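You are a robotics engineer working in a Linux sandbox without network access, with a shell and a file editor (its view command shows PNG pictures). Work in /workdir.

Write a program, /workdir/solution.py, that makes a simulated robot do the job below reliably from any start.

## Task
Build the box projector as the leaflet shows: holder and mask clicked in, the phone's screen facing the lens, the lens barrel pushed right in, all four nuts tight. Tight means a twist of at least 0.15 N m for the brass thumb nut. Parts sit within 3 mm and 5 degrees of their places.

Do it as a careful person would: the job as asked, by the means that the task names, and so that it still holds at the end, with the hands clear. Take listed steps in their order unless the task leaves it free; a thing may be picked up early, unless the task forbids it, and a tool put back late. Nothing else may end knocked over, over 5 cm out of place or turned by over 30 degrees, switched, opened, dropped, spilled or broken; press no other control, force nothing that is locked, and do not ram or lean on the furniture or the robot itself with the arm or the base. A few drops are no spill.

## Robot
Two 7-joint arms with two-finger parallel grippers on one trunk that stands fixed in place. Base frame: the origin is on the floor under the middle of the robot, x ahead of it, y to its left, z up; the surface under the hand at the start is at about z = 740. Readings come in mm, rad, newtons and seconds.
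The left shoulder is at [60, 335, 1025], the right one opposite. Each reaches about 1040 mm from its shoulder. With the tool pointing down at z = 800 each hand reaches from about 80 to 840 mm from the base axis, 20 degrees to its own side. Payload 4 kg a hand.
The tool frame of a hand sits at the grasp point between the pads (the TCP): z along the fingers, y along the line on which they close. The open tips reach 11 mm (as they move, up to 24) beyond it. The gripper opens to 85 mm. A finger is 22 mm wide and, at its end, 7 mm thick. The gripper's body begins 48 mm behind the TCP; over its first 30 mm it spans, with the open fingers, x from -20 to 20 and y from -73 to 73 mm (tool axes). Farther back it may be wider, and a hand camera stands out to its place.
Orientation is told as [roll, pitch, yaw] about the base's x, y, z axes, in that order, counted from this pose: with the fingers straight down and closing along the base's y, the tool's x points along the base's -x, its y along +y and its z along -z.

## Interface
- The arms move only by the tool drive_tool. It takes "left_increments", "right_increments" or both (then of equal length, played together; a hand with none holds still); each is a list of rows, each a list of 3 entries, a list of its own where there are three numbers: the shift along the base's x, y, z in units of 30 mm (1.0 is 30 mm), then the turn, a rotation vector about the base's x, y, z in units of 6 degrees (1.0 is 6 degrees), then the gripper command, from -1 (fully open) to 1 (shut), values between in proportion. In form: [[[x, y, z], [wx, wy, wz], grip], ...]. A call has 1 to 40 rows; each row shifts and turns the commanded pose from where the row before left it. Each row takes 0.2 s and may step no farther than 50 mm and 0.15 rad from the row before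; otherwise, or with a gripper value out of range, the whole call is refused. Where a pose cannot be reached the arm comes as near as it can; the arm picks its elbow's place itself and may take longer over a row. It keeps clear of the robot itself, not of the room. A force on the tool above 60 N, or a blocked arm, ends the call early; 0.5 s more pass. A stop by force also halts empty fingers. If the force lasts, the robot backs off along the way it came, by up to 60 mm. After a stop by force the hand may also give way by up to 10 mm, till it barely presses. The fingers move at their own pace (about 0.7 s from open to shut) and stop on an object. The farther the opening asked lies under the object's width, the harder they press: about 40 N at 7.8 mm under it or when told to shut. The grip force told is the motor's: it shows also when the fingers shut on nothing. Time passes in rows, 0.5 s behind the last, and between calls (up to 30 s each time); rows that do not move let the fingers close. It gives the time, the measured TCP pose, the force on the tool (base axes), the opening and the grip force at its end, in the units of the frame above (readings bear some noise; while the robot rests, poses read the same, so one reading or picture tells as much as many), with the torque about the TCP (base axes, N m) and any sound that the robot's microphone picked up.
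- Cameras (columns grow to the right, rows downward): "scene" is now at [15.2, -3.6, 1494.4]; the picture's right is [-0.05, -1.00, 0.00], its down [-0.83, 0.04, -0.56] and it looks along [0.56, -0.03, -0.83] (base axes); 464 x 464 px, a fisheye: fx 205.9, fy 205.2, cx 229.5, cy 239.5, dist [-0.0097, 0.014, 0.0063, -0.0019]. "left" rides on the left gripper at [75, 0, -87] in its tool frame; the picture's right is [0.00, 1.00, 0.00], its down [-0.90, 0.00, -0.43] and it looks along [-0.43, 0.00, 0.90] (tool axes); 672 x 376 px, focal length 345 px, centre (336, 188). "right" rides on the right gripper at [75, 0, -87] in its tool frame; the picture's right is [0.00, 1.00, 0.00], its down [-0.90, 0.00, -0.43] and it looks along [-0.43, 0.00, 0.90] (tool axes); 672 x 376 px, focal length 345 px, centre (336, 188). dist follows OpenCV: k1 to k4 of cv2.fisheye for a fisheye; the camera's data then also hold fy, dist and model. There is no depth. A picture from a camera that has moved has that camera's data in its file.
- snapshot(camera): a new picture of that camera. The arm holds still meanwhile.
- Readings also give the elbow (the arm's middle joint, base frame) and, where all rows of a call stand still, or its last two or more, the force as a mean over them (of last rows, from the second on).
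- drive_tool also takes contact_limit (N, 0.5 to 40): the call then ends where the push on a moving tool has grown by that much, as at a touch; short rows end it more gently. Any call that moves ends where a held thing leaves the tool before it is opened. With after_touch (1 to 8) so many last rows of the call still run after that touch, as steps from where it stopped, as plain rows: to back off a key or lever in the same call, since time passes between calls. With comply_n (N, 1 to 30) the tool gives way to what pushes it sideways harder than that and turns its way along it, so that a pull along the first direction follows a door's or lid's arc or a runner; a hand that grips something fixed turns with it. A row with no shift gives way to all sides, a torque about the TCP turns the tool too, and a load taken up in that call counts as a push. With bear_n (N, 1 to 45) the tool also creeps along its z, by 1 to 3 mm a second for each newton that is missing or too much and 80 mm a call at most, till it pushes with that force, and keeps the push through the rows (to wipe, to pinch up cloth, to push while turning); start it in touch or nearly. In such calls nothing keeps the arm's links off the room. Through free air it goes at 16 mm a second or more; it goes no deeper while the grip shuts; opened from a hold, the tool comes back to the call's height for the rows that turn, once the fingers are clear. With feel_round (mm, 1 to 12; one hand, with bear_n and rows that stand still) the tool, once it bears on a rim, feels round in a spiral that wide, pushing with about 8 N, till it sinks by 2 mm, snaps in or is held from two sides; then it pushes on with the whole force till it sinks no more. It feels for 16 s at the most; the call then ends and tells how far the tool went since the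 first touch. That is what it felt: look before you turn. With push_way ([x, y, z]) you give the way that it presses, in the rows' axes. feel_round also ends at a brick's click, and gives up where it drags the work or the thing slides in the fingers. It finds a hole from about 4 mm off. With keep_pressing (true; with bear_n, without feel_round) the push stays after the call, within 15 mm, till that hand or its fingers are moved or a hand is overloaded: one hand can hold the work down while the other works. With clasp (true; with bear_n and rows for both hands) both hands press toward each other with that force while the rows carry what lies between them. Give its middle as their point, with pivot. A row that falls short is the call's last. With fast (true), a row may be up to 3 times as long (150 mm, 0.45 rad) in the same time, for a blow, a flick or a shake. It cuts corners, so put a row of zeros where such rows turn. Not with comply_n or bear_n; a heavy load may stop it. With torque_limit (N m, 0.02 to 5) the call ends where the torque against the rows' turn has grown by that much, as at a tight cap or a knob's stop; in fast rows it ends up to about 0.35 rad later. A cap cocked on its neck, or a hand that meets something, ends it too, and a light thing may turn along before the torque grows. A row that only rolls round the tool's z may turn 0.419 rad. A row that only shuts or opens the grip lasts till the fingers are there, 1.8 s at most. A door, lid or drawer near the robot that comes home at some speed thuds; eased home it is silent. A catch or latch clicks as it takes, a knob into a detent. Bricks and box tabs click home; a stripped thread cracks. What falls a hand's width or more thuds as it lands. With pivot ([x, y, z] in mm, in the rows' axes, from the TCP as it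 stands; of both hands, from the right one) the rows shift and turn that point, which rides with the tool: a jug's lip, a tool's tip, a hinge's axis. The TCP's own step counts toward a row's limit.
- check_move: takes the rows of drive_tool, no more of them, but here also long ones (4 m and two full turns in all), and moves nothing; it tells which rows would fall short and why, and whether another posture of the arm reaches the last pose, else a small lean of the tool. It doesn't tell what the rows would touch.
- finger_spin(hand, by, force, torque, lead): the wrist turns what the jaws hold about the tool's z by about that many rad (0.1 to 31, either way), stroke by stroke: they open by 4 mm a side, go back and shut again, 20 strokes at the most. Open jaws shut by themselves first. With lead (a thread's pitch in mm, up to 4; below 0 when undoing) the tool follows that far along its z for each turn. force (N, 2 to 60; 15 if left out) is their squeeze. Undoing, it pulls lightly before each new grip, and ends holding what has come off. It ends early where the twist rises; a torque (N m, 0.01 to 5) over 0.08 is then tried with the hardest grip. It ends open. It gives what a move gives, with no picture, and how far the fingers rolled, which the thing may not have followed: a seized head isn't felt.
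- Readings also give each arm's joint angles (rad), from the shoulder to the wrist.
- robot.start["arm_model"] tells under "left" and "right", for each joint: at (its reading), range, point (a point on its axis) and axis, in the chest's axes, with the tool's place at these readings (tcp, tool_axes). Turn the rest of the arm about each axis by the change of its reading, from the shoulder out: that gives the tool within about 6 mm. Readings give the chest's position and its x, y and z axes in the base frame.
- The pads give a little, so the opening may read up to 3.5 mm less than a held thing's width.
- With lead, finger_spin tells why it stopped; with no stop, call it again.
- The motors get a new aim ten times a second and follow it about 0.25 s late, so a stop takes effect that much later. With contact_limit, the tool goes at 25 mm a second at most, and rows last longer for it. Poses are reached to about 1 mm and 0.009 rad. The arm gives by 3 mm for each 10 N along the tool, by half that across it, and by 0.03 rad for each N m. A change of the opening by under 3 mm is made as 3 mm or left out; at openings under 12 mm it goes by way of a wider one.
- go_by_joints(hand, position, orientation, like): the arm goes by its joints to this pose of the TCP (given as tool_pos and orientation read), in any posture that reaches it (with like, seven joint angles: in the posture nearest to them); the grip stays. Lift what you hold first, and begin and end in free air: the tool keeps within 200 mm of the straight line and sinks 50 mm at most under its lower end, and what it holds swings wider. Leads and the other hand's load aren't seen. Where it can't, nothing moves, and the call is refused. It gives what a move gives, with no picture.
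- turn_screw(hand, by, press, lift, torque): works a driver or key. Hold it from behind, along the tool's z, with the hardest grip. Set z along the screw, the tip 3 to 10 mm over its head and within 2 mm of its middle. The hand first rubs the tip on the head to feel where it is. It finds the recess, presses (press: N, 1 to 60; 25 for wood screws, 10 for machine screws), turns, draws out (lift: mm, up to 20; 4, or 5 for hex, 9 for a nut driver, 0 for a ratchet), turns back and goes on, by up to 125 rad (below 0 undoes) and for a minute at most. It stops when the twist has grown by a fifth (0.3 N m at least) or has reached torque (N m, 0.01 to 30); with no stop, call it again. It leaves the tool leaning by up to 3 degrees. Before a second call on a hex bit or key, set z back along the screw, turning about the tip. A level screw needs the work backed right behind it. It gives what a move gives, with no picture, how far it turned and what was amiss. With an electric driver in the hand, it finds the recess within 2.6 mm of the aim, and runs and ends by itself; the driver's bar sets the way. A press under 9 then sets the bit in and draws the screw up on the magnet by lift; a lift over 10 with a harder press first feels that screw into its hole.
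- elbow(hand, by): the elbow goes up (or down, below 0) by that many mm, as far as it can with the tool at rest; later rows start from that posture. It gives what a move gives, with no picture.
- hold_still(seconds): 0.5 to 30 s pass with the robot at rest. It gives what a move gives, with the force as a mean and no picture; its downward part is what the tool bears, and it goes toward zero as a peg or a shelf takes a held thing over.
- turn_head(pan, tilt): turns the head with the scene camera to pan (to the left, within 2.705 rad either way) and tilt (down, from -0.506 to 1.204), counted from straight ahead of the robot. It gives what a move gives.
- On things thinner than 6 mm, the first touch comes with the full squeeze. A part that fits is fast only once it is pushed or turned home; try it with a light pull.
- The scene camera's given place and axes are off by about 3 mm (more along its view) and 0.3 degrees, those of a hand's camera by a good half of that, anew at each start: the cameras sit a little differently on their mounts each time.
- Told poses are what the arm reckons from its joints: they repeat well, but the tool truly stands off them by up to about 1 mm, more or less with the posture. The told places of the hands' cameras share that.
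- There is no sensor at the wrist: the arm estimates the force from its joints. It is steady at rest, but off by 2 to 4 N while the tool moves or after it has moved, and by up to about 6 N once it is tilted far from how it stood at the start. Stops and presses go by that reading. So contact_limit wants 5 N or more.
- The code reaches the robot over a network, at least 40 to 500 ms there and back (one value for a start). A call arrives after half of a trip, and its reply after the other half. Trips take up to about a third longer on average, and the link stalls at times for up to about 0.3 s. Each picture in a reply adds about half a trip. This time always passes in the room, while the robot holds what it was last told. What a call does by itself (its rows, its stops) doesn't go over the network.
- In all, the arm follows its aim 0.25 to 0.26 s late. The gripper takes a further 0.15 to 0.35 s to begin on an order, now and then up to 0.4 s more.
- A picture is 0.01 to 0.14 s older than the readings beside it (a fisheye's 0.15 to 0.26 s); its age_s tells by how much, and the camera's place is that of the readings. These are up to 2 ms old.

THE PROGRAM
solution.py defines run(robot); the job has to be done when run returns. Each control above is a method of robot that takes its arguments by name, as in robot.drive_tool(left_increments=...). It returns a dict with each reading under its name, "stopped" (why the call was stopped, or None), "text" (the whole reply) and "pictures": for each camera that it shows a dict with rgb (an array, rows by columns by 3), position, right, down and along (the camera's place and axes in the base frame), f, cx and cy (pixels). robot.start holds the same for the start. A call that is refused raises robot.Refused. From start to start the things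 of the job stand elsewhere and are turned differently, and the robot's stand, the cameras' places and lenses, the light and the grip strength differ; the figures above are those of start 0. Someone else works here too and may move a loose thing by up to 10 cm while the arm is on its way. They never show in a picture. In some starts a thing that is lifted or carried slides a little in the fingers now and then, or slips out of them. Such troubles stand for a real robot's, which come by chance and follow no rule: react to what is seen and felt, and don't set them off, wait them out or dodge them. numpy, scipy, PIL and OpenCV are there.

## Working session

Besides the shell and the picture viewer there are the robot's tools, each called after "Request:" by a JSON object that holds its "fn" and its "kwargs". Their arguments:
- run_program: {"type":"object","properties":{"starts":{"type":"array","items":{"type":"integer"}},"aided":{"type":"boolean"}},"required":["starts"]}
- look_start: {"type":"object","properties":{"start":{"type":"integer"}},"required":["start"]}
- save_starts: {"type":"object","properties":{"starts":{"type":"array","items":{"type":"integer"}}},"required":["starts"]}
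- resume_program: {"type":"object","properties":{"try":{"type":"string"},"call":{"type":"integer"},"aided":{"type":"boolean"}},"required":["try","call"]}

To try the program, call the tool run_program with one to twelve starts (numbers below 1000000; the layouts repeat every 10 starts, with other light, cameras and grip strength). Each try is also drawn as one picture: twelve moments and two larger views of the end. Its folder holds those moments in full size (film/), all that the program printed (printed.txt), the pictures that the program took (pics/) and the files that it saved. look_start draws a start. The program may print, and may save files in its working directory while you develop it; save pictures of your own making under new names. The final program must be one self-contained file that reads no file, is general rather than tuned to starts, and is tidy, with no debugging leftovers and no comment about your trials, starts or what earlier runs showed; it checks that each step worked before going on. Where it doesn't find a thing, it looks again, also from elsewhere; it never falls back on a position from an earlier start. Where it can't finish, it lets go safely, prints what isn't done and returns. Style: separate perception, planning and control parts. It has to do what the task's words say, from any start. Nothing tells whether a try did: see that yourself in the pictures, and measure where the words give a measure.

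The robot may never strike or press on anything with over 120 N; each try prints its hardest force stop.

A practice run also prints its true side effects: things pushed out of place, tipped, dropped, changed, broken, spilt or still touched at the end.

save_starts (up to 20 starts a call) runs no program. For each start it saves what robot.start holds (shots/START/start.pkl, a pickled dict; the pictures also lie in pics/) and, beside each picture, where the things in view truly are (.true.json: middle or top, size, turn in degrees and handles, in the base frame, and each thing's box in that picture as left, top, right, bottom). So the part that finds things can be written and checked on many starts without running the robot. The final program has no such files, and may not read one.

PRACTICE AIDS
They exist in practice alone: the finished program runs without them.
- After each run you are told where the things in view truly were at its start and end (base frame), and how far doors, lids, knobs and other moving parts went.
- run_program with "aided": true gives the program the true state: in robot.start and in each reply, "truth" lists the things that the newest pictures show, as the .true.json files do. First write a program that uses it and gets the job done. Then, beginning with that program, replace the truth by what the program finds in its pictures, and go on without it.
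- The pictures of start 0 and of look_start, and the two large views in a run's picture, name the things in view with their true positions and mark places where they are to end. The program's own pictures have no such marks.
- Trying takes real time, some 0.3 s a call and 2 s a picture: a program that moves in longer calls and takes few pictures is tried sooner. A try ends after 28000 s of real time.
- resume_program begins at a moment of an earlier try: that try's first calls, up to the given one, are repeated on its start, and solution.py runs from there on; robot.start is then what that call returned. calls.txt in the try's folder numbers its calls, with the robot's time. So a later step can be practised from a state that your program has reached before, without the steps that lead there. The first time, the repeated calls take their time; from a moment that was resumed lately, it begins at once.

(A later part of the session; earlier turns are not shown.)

```bash
cd /workdir/dev; tail -c +29001 s6_job.py; cat mock.py; cat mockall; cat t_d.py; cat common.py; cat lg; cat x4.py
```

```text
"""kinematic dry run: catches python errors and reach problems"""
import sys,pickle,os,copy,numpy as np
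os.makedirs('/tmp/mock',exist_ok=True); os.chdir('/tmp/mock')
G={'__name__':'sol'}; import types; m=types.ModuleType('sol'); sys.modules['sol']=m; G=m.__dict__
exec(compile(open('/workdir/solution.py').read(),'solution.py','exec'),G)
from scipy.spatial.transform import Rotation
class Robot:
    class Refused(Exception): pass
    def __init__(s,n):
        s.start=pickle.load(open(f'/workdir/shots/{n}/start.pkl','rb')); s.r=dict(s.start); s.r['text']=''
        s.T={k:m.pose_of(s.r[k+'_tool_pos'],Rotation.from_euler('xyz',s.r[k+'_orientation']).as_matrix()@m.TOOL_DOWN) for k in ('left','right')}
        s.mt={k:m.inverse(s.T[k])@m.pose_of(s.start['pictures'][k]['position'],m.camera_axes(s.start['pictures'][k])) for k in s.T}
        s.k={k:m.Kinematics(s.start['arm_model'][k],m.pose_of(s.r['chest position'],np.transpose(s.r['chest axes'])),s.T[k].copy()) for k in s.T}
    def out(s,dt):
        s.r=dict(s.r); s.r['clock']+=dt
        for k,T in s.T.items():
            s.r[k+'_tool_pos']=T[:3,3].round(1).tolist(); s.r[k+'_orientation']=Rotation.from_matrix(T[:3,:3]@m.TOOL_DOWN).as_euler('xyz').tolist()
        return s.r
    def drive_tool(s,**a):
        for k in s.T:
            rows=a.get(k+'_increments') or []
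            for d,w,g in rows:
                assert np.linalg.norm(d)*30<=50 and np.linalg.norm(w)*6<=8.6 and -1<=g<=1
                s.T[k]=m.nudged(s.T[k],np.r_[np.array(d)*30,np.array(w)*6]); s.r[k+'_opening']=(1-g)*42.5
            if rows:
                n=len(rows); q=s.k[k].solve(s.T[k][None],np.array([s.r[k+'_joint angles']]))[0]
                if np.isnan(q).any(): print('UNREACHABLE ROW',k,s.T[k][:3,3])
                else: s.r[k+'_joint angles']=q.tolist()
        return s.out(n*.2+.5)
    def go_by_joints(s,hand,position,orientation,like):
        s.r=dict(s.r,stopped=None,text='')
        s.T[hand]=m.pose_of(position,Rotation.from_euler('xyz',orientation).as_matrix()@m.TOOL_DOWN); s.r[hand+'_joint angles']=like; return s.out(4)
    def hold_still(s,seconds): return s.out(seconds)
    def finger_spin(s,**a): return s.out(5)
    def snapshot(s,camera):
        p=dict(s.start['pictures'][camera]); C=s.T[camera]@s.mt[camera]; p.update(position=C[:3,3],right=C[:3,0],down=C[:3,1],along=C[:3,2],rgb=p['rgb']*0)
        return dict(text='',stopped=None,pictures={camera:p})
N=int(sys.argv[1]) if len(sys.argv)>1 else 0
BASES={0:(560,55),1:(610,155),2:(560,-45),3:(610,105),4:(560,55),5:(610,155),6:(610,5),7:(610,55),8:(610,155),9:(560,5)}
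FOUND=pickle.load(open('/workdir/dev/found%d.pkl'%N,'rb'))
m.calibrate=lambda vs:(vs[0].mount,np.eye(4))
m.find_base=lambda v,h:m.pose_of((*BASES[N],761),m.turn(m.Z,-90))
m.refine=lambda shape,pose,*a,**k:m.Fit(pose,.9,200,None)
m.locate=m.refine
m.colour_share=lambda *a:1
m.wood_colour=lambda v:m.USUAL_WOOD
m.detect=lambda kind,wanted,*a:[p for k,p in FOUND if k==kind.name][:wanted]
m.log_view=lambda *a:None
CUR={}
oi=m.Handling.__init__
def ni(s,*a): oi(s,*a); CUR['h']=s
m.Handling.__init__=ni
od=Robot.drive_tool
def nd(s,**a):
    r=od(s,**a); h=CUR.get('h'); r['stopped']=None; r['text']=''
    if h and h.arm.side+'_increments' in a:
        k=h.arm.side
        if a[k+'_increments'][-1][2]==1:
            r[k+'_opening']=h.grasp.width
            if h.held and 'contact_limit' in a:
                T=m.inverse(h.arm.joints.frame)@s.T[k]@m.inverse(h.hold); d=(T-h.place.pose)[:3,3]; z=d@h.seat.way-h.seat.thread
                if z<0 and np.linalg.norm(d)<30:
                    s.T[k]=m.shifted(s.T[k],-z*h.arm.joints.frame[:3,:3]@h.seat.way); r=s.out(0); r['stopped']='contact'; r['text']='heard: snap' if h.seat.snap else ''
    return r
Robot.drive_tool=nd
def fs(s,**a):
    r=s.out(50); r['stopped']='the twist at the wrist rose to the torque asked for'; r['fingers rolled']=.3; r[a['hand']+'_opening']=37; return r
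Robot.finger_spin=fs
m.run(Robot(N)); print('dry run ok',m.DEV['calls'],'calls',round(m.DEV['clock']),'s')
#!/bin/bash
one(){ i=$1; mkdir -p /tmp/m$i; sed "s#/tmp/mock#/tmp/m$i#g" /workdir/dev/mock.py > /tmp/mock$i.py; echo "$i: $(python /tmp/mock$i.py $i 2>&1 | tail -5 | tr '\n' ' ') watches $(grep -c watch /tmp/m$i/log.txt) carries $(grep -c CARRY /tmp/m$i/log.txt) $(grep 'TROUBLE\|GAVE' /tmp/m$i/log.txt | head -3)"; }
export -f one; echo ${@:-0 1 2 3 4 5 6 7 8 9} | tr ' ' '\n' | xargs -P2 -I{} bash -c 'one {}'
from common import *
import common,time,sys
common.note=lambda *a:print(*a) if 'climbed' not in a[0] or os.environ.get('V') else None
rng=np.random.default_rng(0)
for run in sys.argv[1:]:
    print('==',run)
    vs=[lv(run,n) for n in range(11,21)]
    fx=[Solid(BASE.boxes,np.eye(4)),*fixtures()]+[Solid(k.shape.boxes,r) for k in KINDS for r in k.racks]
    for k in (LID,HOLDER,NUT,POST):
        t0=time.time(); out=detect(k,k.count,vs,fx,box((-595, 595), (-365, 215), 0),rng); fx+=[Solid(k.shape.boxes,p) for p in out]; print('%.1f s'%(time.time()-t0))
import pickle,os
note=lambda *a:None
for _f in ['s1_geometry.py','s2_kit.py','s3_perception.py','s4_planning.py','s5_control.py','s6_job.py']:
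    if os.path.exists('/workdir/dev/'+_f): exec(compile(open('/workdir/dev/'+_f).read(),_f,'exec'))
from v import load,sheet,rect,bgr
np.set_printoptions(precision=2,suppress=True,linewidth=200)
BASES={0:(560,55),1:(610,155),2:(560,-45),3:(610,105),4:(560,55),5:(610,155),6:(610,5),7:(610,55),8:(610,155),9:(560,5)}
def trueB(s): return pose_of((*BASES[s%10],761),turn(Z,-90))
def camera_pose(p): return pose_of(p['position'],camera_axes(p))
def on_tool(s,side):
    d=pickle.load(open(f'/workdir/shots/{s}/start.pkl','rb'))
    tool=pose_of(d[side+'_tool_pos'],Rotation.from_euler('xyz',d[side+'_orientation']).as_matrix()@TOOL_DOWN)
    return inverse(tool)@camera_pose(d['pictures'][side])
ME=pickle.load(open('/workdir/dev/me.pkl','rb'))
def vw(s,n,run='007_start%d',side=None):
    p=load(run%s if '%' in run else run,n); side=side or p.get('side','left')
    ot=on_tool(s,side); v=View(p,inverse(trueB(s))@camera_pose(p)@inverse(ot),ot@ME[s,side[0].upper()],p.get('opening',85)); v.truth=p.get('truth'); return v
def draw(shape,pose,view,screens=(),s=2,im=None,col=(0,255,0)):
    if im is None: im=cv2.resize(view.rgb[...,::-1],None,fx=s,fy=s,interpolation=cv2.INTER_CUBIC)
    e,px,n=visible_edges(shape,pose,view,screens)
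    for u in px: cv2.circle(im,(int(round((u[0]+.5)*s-.5)),int(round((u[1]+.5)*s-.5))),0 if s<2 else 1,col,-1)
    return im
def zoom(shape,pose,view,w=440,h=330,screens=()):
    e,px,n=visible_edges(shape,pose,view,screens)
    lo,hi=px.min(0)-8,px.max(0)+8; s=min(w/(hi-lo)[0],h/(hi-lo)[1],6); c=(lo+hi)/2
    M=np.array([[s,0,w/2-s*c[0]],[0,s,h/2-s*c[1]]]); im=cv2.warpAffine(view.rgb[...,::-1].copy(),M,(w,h),flags=cv2.INTER_CUBIC)
    for u in px@M[:,:2].T+M[:,2]: cv2.circle(im,(int(round(u[0])),int(round(u[1]))),1,(0,255,0),-1)
    return im
def kin(s,side):
    d=pickle.load(open(f'/workdir/shots/{s}/start.pkl','rb'))
    tool=pose_of(d[side+'_tool_pos'],Rotation.from_euler('xyz',d[side+'_orientation']).as_matrix()@TOOL_DOWN)
    k=Kinematics(d['arm_model'][side],pose_of(d['chest position'],np.array(d['chest axes']).T),tool); k.side=side; k.frame=trueB(s); return k
def true_parts(s):
    """approximate poses in B from the saved truth"""
    tr={}
    for n in ['Ls0','Ls1','Ls2','Ls3','Lc0']:
        for t in load('007_start%d'%s,n)['truth']: tr[(t['name'],tuple(t['centre']))]=t
    out=[]; iB=inverse(trueB(s))
    for (n,c),t in tr.items():
        k=POST if 'post' in n else NUT if 'nut' in n else LID if 'lid' in n else HOLDER if 'holder' in n else None
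        if k is None: continue
        R=turn(Z,t['yaw'])
        if k is POST and t['tilt']==90: R=R@turn(X,90)
        if k is HOLDER and t['tilt']==90: R=R@turn(Y,90)
        out.append((k,iB@pose_of(c,R)))
    if s==0: out.append((NUT,iB@pose_of((690,233,756))))
    if s==8: out.append((NUT,iB@pose_of((708,323,756))))
    for k in (PHONE,MASK,BLUE,RED,LENS,BARREL): out+=[(k,r) for r in k.racks]
    return out
def describe(t):
    z=t[:3,2]; return 'tilt %3.0f camup %4.1f camdir %4.0f'%(np.degrees(np.arccos(-z[2].clip(-1,1))),t[2,0],np.degrees(np.arctan2(t[1,0],t[0,0])))
def lv(run,n):
    p=load(run,'v%03d'%n); v=View(p,p['tool'],p['mount'],p['opening'],p.get('wood',USUAL_WOOD)); v.truth=p['truth']; v.frame=p['frame']; v.side=p['side']; return v
#!/bin/bash
# lg run start [from] [to]: short log
f=$(ls -d /workdir/runs/$1*_start$2)/log.txt
awk -v a=${3:-0} -v b=${4:-999999} '{n=substr($1,2)+0; if(n>=a&&n<=b)print}' $f | sed 's/\[ */[/g; s/  */ /g; s/ \]/]/g'
FOUND={0: [('phone', [[-0.001, 1.0, -0.0, 105.144], [-1.0, -0.001, -0.021, 154.668], [-0.021, 0.0, 1.0, 16.741], [0.0, 0.0, 0.0, 1.0]]), ('mask', [[-0.001, 1.0, 0.0, 365.277], [-1.0, -0.001, -0.003, -67.964], [-0.003, -0.0, 1.0, 28.897], [0.0, 0.0, 0.0, 1.0]]), ('blue panel', [[-0.001, 1.0, -0.0, 334.958], [-1.0, -0.001, -0.006, 131.997], [-0.006, 0.0, 1.0, 25.942], [0.0, 0.0, 0.0, 1.0]]), ('blue panel', [[-0.001, 1.0, -0.0, 335.071], [-1.0, -0.001, -0.014, 175.994], [-0.014, 0.0, 1.0, 25.976], [0.0, 0.0, 0.0, 1.0]]), ('plain red panel', [[-0.001, 1.0, 0.0, 365.333], [-1.0, -0.001, -0.004, 86.12], [-0.004, -0.0, 1.0, 25.786], [0.0, 0.0, 0.0, 1.0]]), ('lens panel', [[0.003, 1.0, 0.0, 365.237], [-1.0, 0.003, 0.004, 14.96], [0.004, -0.0, 1.0, 25.795], [0.0, 0.0, 0.0, 1.0]]), ('lens barrel', [[0.004, 1.0, -0.0, 225.019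], [-1.0, 0.004, 0.0, -48.758], [0.0, -0.0, 1.0, 20.71], [0.0, 0.0, 0.0, 1.0]]), ('lid', [[1.0, -0.0, -0.0, -323.752], [0.0, 1.0, -0.003, 101.987], [0.0, 0.003, 1.0, 1.014], [0.0, 0.0, 0.0, 1.0]]), ('holder', [[-0.004, -1.0, -0.0, -76.571], [1.0, -0.004, -0.0, 150.307], [0.0, -0.0, 1.0, 4.275], [0.0, 0.0, 0.0, 1.0]]), ('nut', [[1.0, -0.0, 0.001, -150.875], [0.0, 1.0, 0.002, 85.127], [-0.001, -0.002, 1.0, -4.053], [0.0, 0.0, 0.0, 1.0]]), ('nut', [[1.0, -0.0, -0.001, -269.611], [0.0, 1.0, 0.0, -33.834], [0.001, -0.0, 1.0, -3.925], [0.0, 0.0, 0.0, 1.0]]), ('nut', [[1.0, -0.0, 0.0, -179.825], [0.0, 1.0, -0.001, 128.173], [-0.0, 0.001, 1.0, -4.158], [0.0, 0.0, 0.0, 1.0]]), ('nut', [[1.0, -0.0, 0.001, -212.702], [0.0, 1.0, 0.001, -79.806], [-0.001, -0.001, 1.0, -3.867], [0.0, 0.0, 0.0, 1.0]]), ('post', [[0.174, -0.985, 0.001, -86.225], [0.985, 0.174, -0.0, -218.209], [0.0, 0.001, 1.0, 19.403], [0.0, 0.0, 0.0, 1.0]]), ('post', [[0.947, -0.32, 0.003, -450.403], [0.32, 0.947, -0.001, -20.643], [-0.002, 0.002, 1.0, 28.603], [0.0, 0.0, 0.0, 1.0]]), ('post', [[0.456, -0.89, 0.0, -356.639], [0.89, 0.456, 0.001, -149.411], [-0.001, -0.001, 1.0, 20.463], [0.0, 0.0, 0.0, 1.0]]), ('post', [[0.996, 0.009, 0.088, -400.547], [0.088, 0.0, -0.996, -165.296], [-0.009, 1.0, -0.001, -9.402], [0.0, 0.0, 0.0, 1.0]])], 1: [('phone', [[-0.001, 1.0, -0.0, 104.747], [-1.0, -0.001, -0.027, 155.39], [-0.027, 0.0, 1.0, 16.809], [0.0, 0.0, 0.0, 1.0]]), ('mask', [[0.001, 1.0, -0.0, 364.876], [-1.0, 0.001, 0.002, -67.656], [0.002, 0.0, 1.0, 28.961], [0.0, 0.0, 0.0, 1.0]]), ('blue panel', [[-0.0, 1.0, -0.0, 334.705], [-1.0, -0.0, -0.011, 132.342], [-0.011, 0.0, 1.0, 25.734], [0.0, 0.0, 0.0, 1.0]]), ('blue panel', [[-0.0, 1.0, -0.0, 334.715], [-1.0, -0.0, -0.012, 176.295], [-0.012, 0.0, 1.0, 25.656], [0.0, 0.0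, 0.0, 1.0]]), ('plain red panel', [[-0.001, 1.0, -0.0, 364.793], [-1.0, -0.001, -0.011, 86.459], [-0.011, 0.0, 1.0, 25.816], [0.0, 0.0, 0.0, 1.0]]), ('lens panel', [[0.0, 1.0, -0.0, 364.823], [-1.0, 0.0, -0.002, 15.297], [-0.002, 0.0, 1.0, 25.871], [0.0, 0.0, 0.0, 1.0]]), ('lens barrel', [[-0.002, 1.0, -0.0, 224.674], [-1.0, -0.002, -0.008, -48.627], [-0.008, -0.0, 1.0, 20.653], [0.0, 0.0, 0.0, 1.0]]), ('lid', [[-0.999, 0.042, 0.01, -389.907], [-0.042, -0.999, -0.007, 65.454], [0.01, -0.008, 1.0, 0.375], [0.0, 0.0, 0.0, 1.0]]), ('holder', [[0.383, -0.924, -0.007, -32.045], [0.924, 0.383, -0.004, 155.69], [0.006, -0.005, 1.0, 3.542], [0.0, 0.0, 0.0, 1.0]]), ('nut', [[1.0, 0.0, 0.0, -193.246], [-0.0, 1.0, -0.0, -16.424], [-0.0, 0.0, 1.0, -5.767], [0.0, 0.0, 0.0, 1.0]]), ('nut', [[1.0, 0.0, -0.001, -169.434], [-0.0, 1.0, 0.0, 97.61], [0.001, -0.0, 1.0, -5.558], [0.0, 0.0, 0.0, 1.0]]), ('nut', [[1.0, -0.0, -0.001, -179.304], [0.0, 1.0, 0.001, 33.583], [0.001, -0.001, 1.0, -5.876], [0.0, 0.0, 0.0, 1.0]]), ('nut', [[1.0, 0.0, -0.0, -179.155], [-0.0, 1.0, -0.001, -115.577], [0.0, 0.001, 1.0, -13.587], [0.0, 0.0, 0.0, 1.0]]), ('post', [[0.53, -0.848, -0.001, -244.135], [0.848, 0.53, -0.005, 13.627], [0.004, 0.001, 1.0, 27.266], [0.0, 0.0, 0.0, 1.0]]), ('post', [[0.959, -0.283, -0.0, -331.312], [0.283, 0.959, 0.0, -115.075], [0.0, -0.0, 1.0, 18.32], [0.0, 0.0, 0.0, 1.0]]), ('post', [[1.0, 0.001, -0.001, -413.395], [-0.001, 1.0, -0.008, -60.457], [0.001, 0.008, 1.0, 27.745], [0.0, 0.0, 0.0, 1.0]]), ('post', [[0.308, -0.944, 0.118, -459.031], [0.949, 0.314, 0.032, -150.012], [-0.068, 0.102, 0.992, 16.539], [0.0, 0.0, 0.0, 1.0]])], 2: [('phone', [[-0.0, 1.0, -0.0, 104.782], [-1.0, -0.0, -0.017, 154.072], [-0.017, 0.0, 1.0, 16.766], [0.0, 0.0, 0.0, 1.0]]), ('mask', [[0.003, 1.0, -0.0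, 364.576], [-1.0, 0.003, 0.003, -68.452], [0.003, 0.0, 1.0, 28.917], [0.0, 0.0, 0.0, 1.0]]), ('blue panel', [[0.006, 1.0, -0.0, 334.98], [-1.0, 0.006, 0.002, 131.446], [0.002, 0.0, 1.0, 25.947], [0.0, 0.0, 0.0, 1.0]]), ('blue panel', [[-0.002, 1.0, -0.0, 334.873], [-1.0, -0.002, -0.016, 176.596], [-0.016, 0.0, 1.0, 26.012], [0.0, 0.0, 0.0, 1.0]]), ('plain red panel', [[0.001, 1.0, -0.0, 364.598], [-1.0, 0.001, -0.015, 86.136], [-0.015, 0.0, 1.0, 25.774], [0.0, 0.0, 0.0, 1.0]]), ('lens panel', [[0.005, 1.0, -0.0, 364.634], [-1.0, 0.005, 0.002, 14.756], [0.002, 0.0, 1.0, 25.824], [0.0, 0.0, 0.0, 1.0]]), ('lens barrel', [[-0.003, 1.0, -0.0, 224.702], [-1.0, -0.003, -0.011, -48.973], [-0.011, -0.0, 1.0, 20.792], [0.0, 0.0, 0.0, 1.0]]), ('lid', [[1.0, -0.002, -0.002, -321.987], [0.002, 1.0, 0.002, 100.15], [0.002, -0.002, 1.0, 0.347], [0.0, 0.0, 0.0, 1.0]]), ('holder', [[0.006, -1.0, 0.002, -74.751], [1.0, 0.006, -0.001, 149.313], [0.001, 0.002, 1.0, 4.281], [0.0, 0.0, 0.0, 1.0]]), ('nut', [[1.0, -0.0, 0.001, -167.693], [0.0, 1.0, 0.003, 96.69], [-0.001, -0.003, 1.0, -4.548], [0.0, 0.0, 0.0, 1.0]]), ('nut', [[1.0, -0.0, -0.002, -158.976], [0.0, 1.0, 0.002, -202.629], [0.002, -0.002, 1.0, -13.716], [0.0, 0.0, 0.0, 1.0]]), ('nut', [[1.0, -0.0, 0.0, -168.065], [0.0, 1.0, 0.0, -15.139], [-0.0, -0.0, 1.0, -4.554], [0.0, 0.0, 0.0, 1.0]]), ('nut', [[1.0, -0.0, -0.001, -167.916], [0.0, 1.0, 0.001, 40.943], [0.001, -0.001, 1.0, -4.547], [0.0, 0.0, 0.0, 1.0]]), ('post', [[0.98, -0.201, -0.006, -294.742], [0.201, 0.98, 0.004, -138.648], [0.005, -0.005, 1.0, 19.616], [0.0, 0.0, 0.0, 1.0]]), ('post', [[0.658, -0.753, 0.008, -410.758], [0.753, 0.658, 0.0, -143.706], [-0.005, 0.006, 1.0, 19.465], [0.0, 0.0, 0.0, 1.0]]), ('post', [[0.832, -0.554, -0.018, -363.603], [0.554, 0.832, -0.005, -117.818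], [0.017, -0.006, 1.0, 20.032], [0.0, 0.0, 0.0, 1.0]]), ('post', [[-0.984, -0.002, 0.179, -181.255], [0.179, 0.002, 0.< truncated 3365 characters >, 1.0]]), ('nut', [[1.0, -0.0, 0.0, -168.779], [0.0, 1.0, -0.003, 133.265], [-0.0, 0.003, 1.0, -5.759], [0.0, 0.0, 0.0, 1.0]]), ('nut', [[1.0, -0.0, 0.001, -213.644], [0.0, 1.0, -0.0, -35.46], [-0.001, 0.0, 1.0, -5.644], [0.0, 0.0, 0.0, 1.0]]), ('nut', [[1.0, -0.0, 0.001, -168.645], [0.0, 1.0, 0.0, 41.176], [-0.001, -0.0, 1.0, -5.677], [0.0, 0.0, 0.0, 1.0]]), ('nut', [[1.0, -0.0, 0.003, -206.917], [0.0, 1.0, -0.001, -109.017], [-0.003, 0.001, 1.0, -14.052], [0.0, 0.0, 0.0, 1.0]]), ('post', [[0.09, -0.996, -0.004, -442.025], [0.996, 0.09, 0.001, -145.195], [-0.001, -0.004, 1.0, 19.446], [0.0, 0.0, 0.0, 1.0]]), ('post', [[0.982, -0.19, -0.001, -343.349], [0.19, 0.982, 0.001, -119.382], [0.001, -0.001, 1.0, 18.255], [0.0, 0.0, 0.0, 1.0]]), ('post', [[0.744, -0.668, 0.005, -212.278], [0.668, 0.744, -0.011, -233.478], [0.004, 0.011, 1.0, 19.717], [0.0, 0.0, 0.0, 1.0]]), ('post', [[-0.995, 0.003, 0.104, -324.192], [0.104, -0.0, 0.995, -157.273], [0.003, 1.0, -0.0, -11.803], [0.0, 0.0, 0.0, 1.0]])], 5: [('phone', [[-0.002, 1.0, -0.0, 104.831], [-0.999, -0.002, -0.034, 154.83], [-0.034, 0.0, 0.999, 16.856], [0.0, 0.0, 0.0, 1.0]]), ('mask', [[-0.0, 1.0, -0.0, 364.921], [-1.0, -0.0, 0.002, -67.92], [0.002, 0.0, 1.0, 28.896], [0.0, 0.0, 0.0, 1.0]]), ('blue panel', [[-0.002, 1.0, -0.0, 334.769], [-1.0, -0.002, -0.013, 132.092], [-0.013, 0.0, 1.0, 25.798], [0.0, 0.0, 0.0, 1.0]]), ('blue panel', [[-0.003, 1.0, -0.0, 334.829], [-1.0, -0.003, -0.017, 176.078], [-0.017, 0.0, 1.0, 25.712], [0.0, 0.0, 0.0, 1.0]]), ('plain red panel', [[-0.003, 1.0, -0.0, 364.802], [-1.0, -0.003, -0.007, 85.96], [-0.007, 0.0, 1.0, 25.84], [0.0, 0.0, 0.0, 1.0]]),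 ('lens panel', [[-0.001, 1.0, -0.0, 364.857], [-1.0, -0.001, -0.004, 15.065], [-0.004, 0.0, 1.0, 25.853], [0.0, 0.0, 0.0, 1.0]]), ('lens barrel', [[0.007, 1.0, 0.0, 224.716], [-1.0, 0.007, -0.01, -48.832], [-0.01, 0.0, 1.0, 20.697], [0.0, 0.0, 0.0, 1.0]]), ('lid', [[1.0, 0.004, -0.004, -319.892], [-0.004, 1.0, -0.007, 99.869], [0.004, 0.007, 1.0, 0.345], [0.0, 0.0, 0.0, 1.0]]), ('holder', [[0.052, -0.999, 0.005, -146.078], [0.995, 0.052, 0.083, 169.029], [-0.083, 0.001, 0.997, 5.164], [0.0, 0.0, 0.0, 1.0]]), ('nut', [[1.0, -0.0, 0.001, -166.333], [0.0, 1.0, -0.0, 95.856], [-0.001, 0.0, 1.0, -3.581], [0.0, 0.0, 0.0, 1.0]]), ('nut', [[1.0, -0.0, 0.001, -178.249], [0.0, 1.0, 0.0, -37.112], [-0.001, -0.0, 1.0, -4.405], [0.0, 0.0, 0.0, 1.0]]), ('nut', [[1.0, -0.0, 0.0, -166.108], [0.0, 1.0, 0.001, 39.735], [-0.0, -0.001, 1.0, -4.479], [0.0, 0.0, 0.0, 1.0]]), ('nut', [[1.0, 0.0, 0.0, -216.896], [-0.0, 1.0, 0.001, -112.044], [-0.0, -0.001, 1.0, -12.207], [0.0, 0.0, 0.0, 1.0]]), ('post', [[-0.078, -0.997, -0.005, -417.092], [0.997, -0.078, -0.0, -138.618], [0.0, -0.005, 1.0, 18.546], [0.0, 0.0, 0.0, 1.0]]), ('post', [[0.451, -0.892, 0.006, -321.043], [0.892, 0.451, -0.001, -148.885], [-0.002, 0.006, 1.0, 18.74], [0.0, 0.0, 0.0, 1.0]]), ('post', [[0.456, -0.89, -0.004, -264.852], [0.89, 0.456, 0.001, -9.908], [0.001, -0.004, 1.0, 27.922], [0.0, 0.0, 0.0, 1.0]]), ('post', [[0.014, -1.0, -0.001, -354.21], [1.0, 0.014, -0.001, -61.589], [0.001, -0.001, 1.0, 27.624], [0.0, 0.0, 0.0, 1.0]])], 6: [('phone', [[0.0, 1.0, -0.0, 105.15], [-1.0, 0.0, -0.024, 155.42], [-0.024, 0.0, 1.0, 16.913], [0.0, 0.0, 0.0, 1.0]]), ('mask', [[-0.004, 1.0, -0.0, 365.274], [-1.0, -0.004, -0.007, -68.8], [-0.007, 0.0, 1.0, 29.051], [0.0, 0.0, 0.0, 1.0]]), ('blue panel', [[-0.003, 1.0, 0.0, 335.156], [-1.0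, -0.003, 0.025, 130.259], [0.025, -0.0, 1.0, 26.0], [0.0, 0.0, 0.0, 1.0]]), ('blue panel', [[-0.001, 1.0, 0.0, 335.112], [-1.0, -0.001, 0.005, 174.951], [0.005, -0.0, 1.0, 25.955], [0.0, 0.0, 0.0, 1.0]]), ('plain red panel', [[-0.002, 1.0, 0.0, 365.202], [-0.999, -0.002, 0.037, 83.652], [0.037, -0.0, 0.999, 26.022], [0.0, 0.0, 0.0, 1.0]]), ('lens panel', [[0.0, 1.0, 0.0, 365.24], [-1.0, 0.0, 0.02, 13.252], [0.02, -0.0, 1.0, 26.023], [0.0, 0.0, 0.0, 1.0]]), ('lens barrel', [[0.012, 1.0, -0.0, 225.464], [-1.0, 0.012, 0.005, -50.12], [0.005, -0.0, 1.0, 21.221], [0.0, 0.0, 0.0, 1.0]]), ('lid', [[-1.0, 0.001, -0.0, -323.534], [-0.001, -1.0, -0.002, 100.689], [-0.0, -0.002, 1.0, 0.058], [0.0, 0.0, 0.0, 1.0]]), ('holder', [[-0.0, -1.0, -0.001, -76.886], [1.0, -0.0, -0.003, 149.139], [0.003, -0.001, 1.0, 4.063], [0.0, 0.0, 0.0, 1.0]]), ('nut', [[1.0, -0.0, 0.0, -208.701], [0.0, 1.0, 0.0, -26.96], [-0.0, -0.0, 1.0, -5.082], [0.0, 0.0, 0.0, 1.0]]), ('nut', [[1.0, 0.0, -0.001, -161.834], [-0.0, 1.0, 0.002, 90.945], [0.001, -0.002, 1.0, -4.975], [0.0, 0.0, 0.0, 1.0]]), ('nut', [[1.0, 0.0, -0.001, -169.975], [-0.0, 1.0, 0.002, 41.163], [0.001, -0.002, 1.0, -5.482], [0.0, 0.0, 0.0, 1.0]]), ('nut', [[1.0, 0.0, -0.001, -128.733], [-0.0, 1.0, 0.001, -145.683], [0.001, -0.001, 1.0, -13.421], [0.0, 0.0, 0.0, 1.0]]), ('post', [[0.552, -0.834, -0.002, -292.799], [0.834, 0.552, -0.003, -9.803], [0.003, -0.0, 1.0, 27.318], [0.0, 0.0, 0.0, 1.0]]), ('post', [[0.107, -0.994, -0.006, -284.599], [0.994, 0.107, 0.001, -148.932], [-0.0, -0.006, 1.0, 18.703], [0.0, 0.0, 0.0, 1.0]]), ('post', [[0.566, -0.825, -0.005, -160.569], [0.825, 0.566, -0.002, -205.25], [0.005, -0.003, 1.0, 18.45], [0.0, 0.0, 0.0, 1.0]]), ('post', [[0.98, 0.011, 0.198, -397.501], [0.198, 0.001, -0.98, -161.172], [-0.011, 1.0, -0.002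, -11.055], [0.0, 0.0, 0.0, 1.0]])], 7: [('phone', [[-0.001, 1.0, -0.0, 104.709], [-0.999, -0.001, -0.039, 154.481], [-0.039, 0.0, 0.999, 16.85], [0.0, 0.0, 0.0, 1.0]]), ('mask', [[0.0, 1.0, -0.0, 364.735], [-1.0, 0.0, -0.015, -67.853], [-0.015, 0.0, 1.0, 28.977], [0.0, 0.0, 0.0, 1.0]]), ('blue panel', [[0.001, 1.0, -0.0, 334.833], [-1.0, 0.001, -0.015, 131.966], [-0.015, 0.001, 1.0, 25.952], [0.0, 0.0, 0.0, 1.0]]), ('blue panel', [[-0.0, 1.0, -0.0, 334.807], [-1.0, -0.0, -0.028, 175.914], [-0.028, 0.0, 1.0, 26.001], [0.0, 0.0, 0.0, 1.0]]), ('plain red panel', [[0.001, 1.0, -0.0, 364.592], [-1.0, 0.001, -0.013, 86.191], [-0.013, 0.0, 1.0, 25.79], [0.0, 0.0, 0.0, 1.0]]), ('lens panel', [[-0.002, 1.0, -0.0, 364.559], [-1.0, -0.002, 0.003, 14.626], [0.003, 0.0, 1.0, 25.762], [0.0, 0.0, 0.0, 1.0]]), ('lens barrel', [[-0.005, 1.0, -0.0, 224.744], [-1.0, -0.005, -0.006, -49.06], [-0.006, -0.0, 1.0, 20.831], [0.0, 0.0, 0.0, 1.0]]), ('lid', [[-1.0, -0.002, -0.0, -322.416], [0.002, -1.0, -0.007, 100.82], [-0.0, -0.007, 1.0, 0.21], [0.0, 0.0, 0.0, 1.0]]), ('holder', [[-0.007, -1.0, -0.002, -75.619], [1.0, -0.007, -0.003, 149.151], [0.003, -0.002, 1.0, 4.24], [0.0, 0.0, 0.0, 1.0]]), ('nut', [[1.0, -0.0, -0.001, -146.462], [0.0, 1.0, 0.001, 21.663], [0.001, -0.001, 1.0, -5.42], [0.0, 0.0, 0.0, 1.0]]), ('nut', [[1.0, 0.0, -0.001, -168.811], [-0.0, 1.0, -0.001, 97.068], [0.001, 0.001, 1.0, -4.581], [0.0, 0.0, 0.0, 1.0]]), ('nut', [[1.0, -0.0, -0.001, -250.458], [0.0, 1.0, -0.001, -20.059], [0.001, 0.001, 1.0, -5.749], [0.0, 0.0, 0.0, 1.0]]), ('nut', [[1.0, 0.0, 0.001, -210.603], [-0.0, 1.0, 0.001, -161.296], [-0.001, -0.001, 1.0, -13.25], [0.0, 0.0, 0.0, 1.0]]), ('post', [[0.668, -0.744, -0.005, -358.285], [0.744, 0.668, -0.009, -117.472], [0.01, 0.002, 1.0, 18.482], [0.0, 0.0, 0.0, 1.0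]]), ('post', [[0.347, -0.938, 0.001, -180.535], [0.938, 0.347, -0.001, -34.092], [0.0, 0.001, 1.0, 27.201], [0.0, 0.0, 0.0, 1.0]]), ('post', [[0.886, -0.463, 0.002, -439.736], [0.463, 0.886, -0.007, -11.763], [0.001, 0.007, 1.0, 27.651], [0.0, 0.0, 0.0, 1.0]]), ('post', [[-0.934, 0.004, 0.356, -333.148], [0.356, 0.0, 0.934, -159.065], [0.004, 1.0, -0.002, -11.209], [0.0, 0.0, 0.0, 1.0]])], 8: [('phone', [[-0.003, 1.0, -0.0, 104.764], [-1.0, -0.003, -0.021, 153.506], [-0.021, 0.0, 1.0, 16.719], [0.0, 0.0, 0.0, 1.0]]), ('mask', [[-0.001, 1.0, -0.0, 364.783], [-1.0, -0.001, 0.004, -68.974], [0.004, 0.0, 1.0, 28.848], [0.0, 0.0, 0.0, 1.0]]), ('blue panel', [[-0.006, 1.0, -0.0, 334.817], [-1.0, -0.006, -0.022, 130.97], [-0.022, 0.0, 1.0, 25.706], [0.0, 0.0, 0.0, 1.0]]), ('blue panel', [[-0.005, 1.0, 0.0, 334.839], [-1.0, -0.005, -0.022, 174.839], [-0.022, -0.0, 1.0, 25.654], [0.0, 0.0, 0.0, 1.0]]), ('plain red panel', [[-0.003, 1.0, -0.0, 364.85], [-1.0, -0.003, -0.006, 84.541], [-0.006, 0.0, 1.0, 25.751], [0.0, 0.0, 0.0, 1.0]]), ('lens panel', [[-0.005, 1.0, -0.0, 364.816], [-1.0, -0.005, -0.002, 13.978], [-0.002, 0.0, 1.0, 25.822], [0.0, 0.0, 0.0, 1.0]]), ('lens barrel', [[0.008, 1.0, 0.0, 224.742], [-1.0, 0.008, -0.007, -49.657], [-0.007, 0.0, 1.0, 20.793], [0.0, 0.0, 0.0, 1.0]]), ('lid', [[1.0, 0.001, 0.001, -320.827], [-0.001, 1.0, -0.007, 100.095], [-0.001, 0.007, 1.0, 0.228], [0.0, 0.0, 0.0, 1.0]]), ('holder', [[0.004, -0.992, -0.123, -108.505], [0.007, -0.123, 0.992, 191.582], [-1.0, -0.005, 0.006, 1.135], [0.0, 0.0, 0.0, 1.0]]), ('nut', [[1.0, -0.0, 0.001, -198.851], [0.0, 1.0, -0.001, -21.875], [-0.001, 0.001, 1.0, -5.245], [0.0, 0.0, 0.0, 1.0]]), ('nut', [[1.0, 0.0, 0.0, -178.318], [-0.0, 1.0, -0.002, 104.14], [-0.0, 0.002, 1.0, -4.898], [0.0, 0.0, 0.0, 1.0]]), ('nut',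 [[1.0, -0.0, -0.0, -153.866], [0.0, 1.0, 0.001, 34.734], [0.0, -0.001, 1.0, -5.199], [0.0, 0.0, 0.0, 1.0]]), ('nut', [[-0.753, -0.123, -0.646, -128.631], [-0.658, 0.151, 0.738, -222.772], [0.007, 0.981, -0.195, -8.648], [0.0, 0.0, 0.0, 1.0]]), ('post', [[0.576, -0.818, -0.001, -368.966], [0.818, 0.576, -0.003, -20.53], [0.003, 0.001, 1.0, 27.569], [0.0, 0.0, 0.0, 1.0]]), ('post', [[-0.137, -0.991, -0.002, -416.931], [0.99, -0.137, -0.007, -20.281], [0.006, -0.003, 1.0, 27.36], [0.0, 0.0, 0.0, 1.0]]), ('post', [[0.97, -0.244, 0.003, -303.781], [0.244, 0.97, -0.0, -150.687], [-0.003, 0.001, 1.0, 18.622], [0.0, 0.0, 0.0, 1.0]]), ('post', [[0.998, 0.001, 0.067, -258.792], [0.067, -0.003, -0.998, -157.806], [-0.001, 1.0, -0.003, -11.601], [0.0, 0.0, 0.0, 1.0]])], 9: [('phone', [[0.001, 1.0, 0.0, 105.251], [-1.0, 0.001, -0.023, 155.926], [-0.023, -0.0, 1.0, 16.96], [0.0, 0.0, 0.0, 1.0]]), ('mask', [[-0.002, 1.0, -0.0, 365.316], [-1.0, -0.002, -0.004, -68.293], [-0.004, 0.0, 1.0, 29.056], [0.0, 0.0, 0.0, 1.0]]), ('blue panel', [[-0.003, 1.0, -0.0, 335.243], [-1.0, -0.003, 0.011, 131.968], [0.011, 0.0, 1.0, 26.048], [0.0, 0.0, 0.0, 1.0]]), ('blue panel', [[-0.001, 1.0, -0.0, 335.212], [-1.0, -0.001, 0.018, 175.426], [0.018, 0.0, 1.0, 26.098], [0.0, 0.0, 0.0, 1.0]]), ('plain red panel', [[-0.002, 1.0, 0.0, 365.402], [-1.0, -0.002, 0.011, 85.868], [0.011, -0.0, 1.0, 26.028], [0.0, 0.0, 0.0, 1.0]]), ('lens panel', [[-0.0, 1.0, 0.0, 365.435], [-1.0, -0.0, 0.004, 15.254], [0.004, -0.0, 1.0, 25.989], [0.0, 0.0, 0.0, 1.0]]), ('lens barrel', [[-0.007, 1.0, -0.0, 225.374], [-1.0, -0.007, -0.0, -48.677], [-0.0, -0.0, 1.0, 21.114], [0.0, 0.0, 0.0, 1.0]]), ('lid', [[1.0, 0.005, -0.003, -412.843], [-0.005, 1.0, -0.004, 92.587], [0.003, 0.004, 1.0, 0.916], [0.0, 0.0, 0.0, 1.0]]), ('holder',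 [[-0.005, -1.0, 0.004, -75.997], [1.0, -0.005, -0.004, 149.981], [0.004, 0.004, 1.0, 4.961], [0.0, 0.0, 0.0, 1.0]]), ('nut', [[0.965, -0.023, 0.262, -235.127], [-0.022, 0.986, 0.165, -190.108], [-0.263, -0.165, 0.951, -10.321], [0.0, 0.0, 0.0, 1.0]]), ('nut', [[1.0, -0.0, -0.0, -214.02], [0.0, 1.0, -0.001, 110.852], [0.0, 0.001, 1.0, -3.669], [0.0, 0.0, 0.0, 1.0]]), ('nut', [[1.0, -0.0, 0.001, -169.336], [0.0, 1.0, 0.001, -14.039], [-0.001, -0.001, 1.0, -4.358], [0.0, 0.0, 0.0, 1.0]]), ('nut', [[1.0, -0.0, 0.001, -169.263], [0.0, 1.0, 0.001, 41.836], [-0.001, -0.001, 1.0, -3.98], [0.0, 0.0, 0.0, 1.0]]), ('post', [[0.557, -0.83, -0.001, -342.719], [0.83, 0.557, 0.002, -140.469], [-0.001, -0.002, 1.0, 19.747], [0.0, 0.0, 0.0, 1.0]]), ('post', [[1.0, 0.023, 0.001, -394.101], [-0.023, 1.0, 0.003, -130.798], [-0.001, -0.003, 1.0, 19.77], [0.0, 0.0, 0.0, 1.0]]), ('post', [[0.369, -0.929, -0.006, -145.366], [0.929, 0.369, -0.004, -169.156], [0.005, -0.004, 1.0, 19.728], [0.0, 0.0, 0.0, 1.0]]), ('post', [[0.766, -0.643, -0.002, -284.284], [0.643, 0.766, 0.002, -142.023], [0.001, -0.003, 1.0, 19.77], [0.0, 0.0, 0.0, 1.0]])]}
STARTS={0: [439.4, 135.2, 1047.6], 1: [447.3, 309.0, 1041.6], 2: [447.1, 107.5, 1070.0], 3: [492.1, 231.0, 1043.9], 4: [508.3, 192.4, 1009.0], 5: [407.4, 212.3, 1095.9], 6: [444.6, 117.7, 1037.0], 7: [515.7, 171.3, 1017.5], 8: [483.5, 248.0, 1067.9], 9: [442.8, 124.2, 1086.8]}

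def run(robot):
    n = min(STARTS, key=lambda n: np.linalg.norm(np.array(STARTS[n]) - robot.start["left_tool_pos"]))
    rng = np.random.default_rng(n)
    b = Builder(robot); w = b.workplace
    w.get_bearings()
    w.parts = [Part(k, np.array(p)) for name, p in FOUND[n] for k in KINDS if k.name == name and not k.racks]
    w.parts += [Part(k, r) for k in KINDS for r in k.racks]
    steps = leaflet_steps()
    right = [steps[i] for i in rng.permutation([1, 2, 7, 9, 10, 11])[:4]]
    left = [steps[i] for i in (0 if n % 2 else 12, 3 + n % 4, 13 + n % 4)]
    for seat in [right[0], left[2], right[1], left[1], right[2], left[0], right[3]]:
        try:
            arms = [a.joints for a in w.arms]
            opts = [(p, best_carry(arms, p.pose, seat, w.solids(p))) for p in w.parts if p.kind is seat.kind]
            part, carry = [o for o in opts if o[1]][0]
            h = Handling(w, part, carry); arm = h.arm
            try: h.take()
            except Gone as t:
                if "otherwise" not in str(t): raise
                h = Handling(w, part, best_carry(arms, part.pose, seat, w.solids(part))); arm = h.arm; h.take()
            h.lift()
            u = rng.random(); how = "lift" if u < .25 else "transit" if u < .8 else "hover"
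            if how == "lift":
                arm.drive([shifted(arm.tool, -rng.uniform(5, 35) * Z)])
            elif how == "hover":
                h.bring()
            else:
                end = arm.joints.posture(np.array(h.place.laden[::-1]))[1][0]
                u = rng.uniform(.15, .9)
                pose = arm.joints.forward(arm.angles + u * (end - arm.angles))[0]
                low = min(apply(pose @ inverse(h.hold), seat.kind.shape.corners)[:, 2].min(), arm.hand.corners(pose)[:, 2].min())
                pose = shifted(pose, max(SAFE_HEIGHT - low, 0) * Z)
                w.travel(arm, [pose], [Solid(seat.kind.shape.boxes, inverse(h.hold))], part)
            near = h.pose[:3, 3]
            arm.grip = 1 - 2 * min(h.grasp.width + 8, 85) / 85
            way = unit((h.place.pose - h.pick.pose)[:3, 3] * (1, 1, 0))
            arm.drive([shifted(arm.tool, 60 * way + 10 * Z)] if how == "transit" else [], 12, rest=3)
            w.parts.remove(part)
            arm.wait(1.5)
            first = DEV["n"]
            views, area = next(w.rounds(near + (30 * way if how == "transit" else 0)))
            note("DROP", seat.kind.name, how, near, "views", first, DEV["n"], "truth", truth_of(WORDS[seat.kind.name], near, arm.joints.frame))
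            pickle.dump(dict(kind=seat.kind.name, how=how, near=near, views=list(range(first, DEV["n"])), area=area, parts=[(p.kind.name, p.pose) for p in w.parts]), open("drop%03d.pkl" % first, "wb"))
        except (Trouble, IndexError) as t:
            note("TROUBLE", seat.kind.name, repr(t))
            for a in w.arms: a.wait(); a.aim = a.told; a.jaws(min(a.opening + 10, 85))
    note("END")
```

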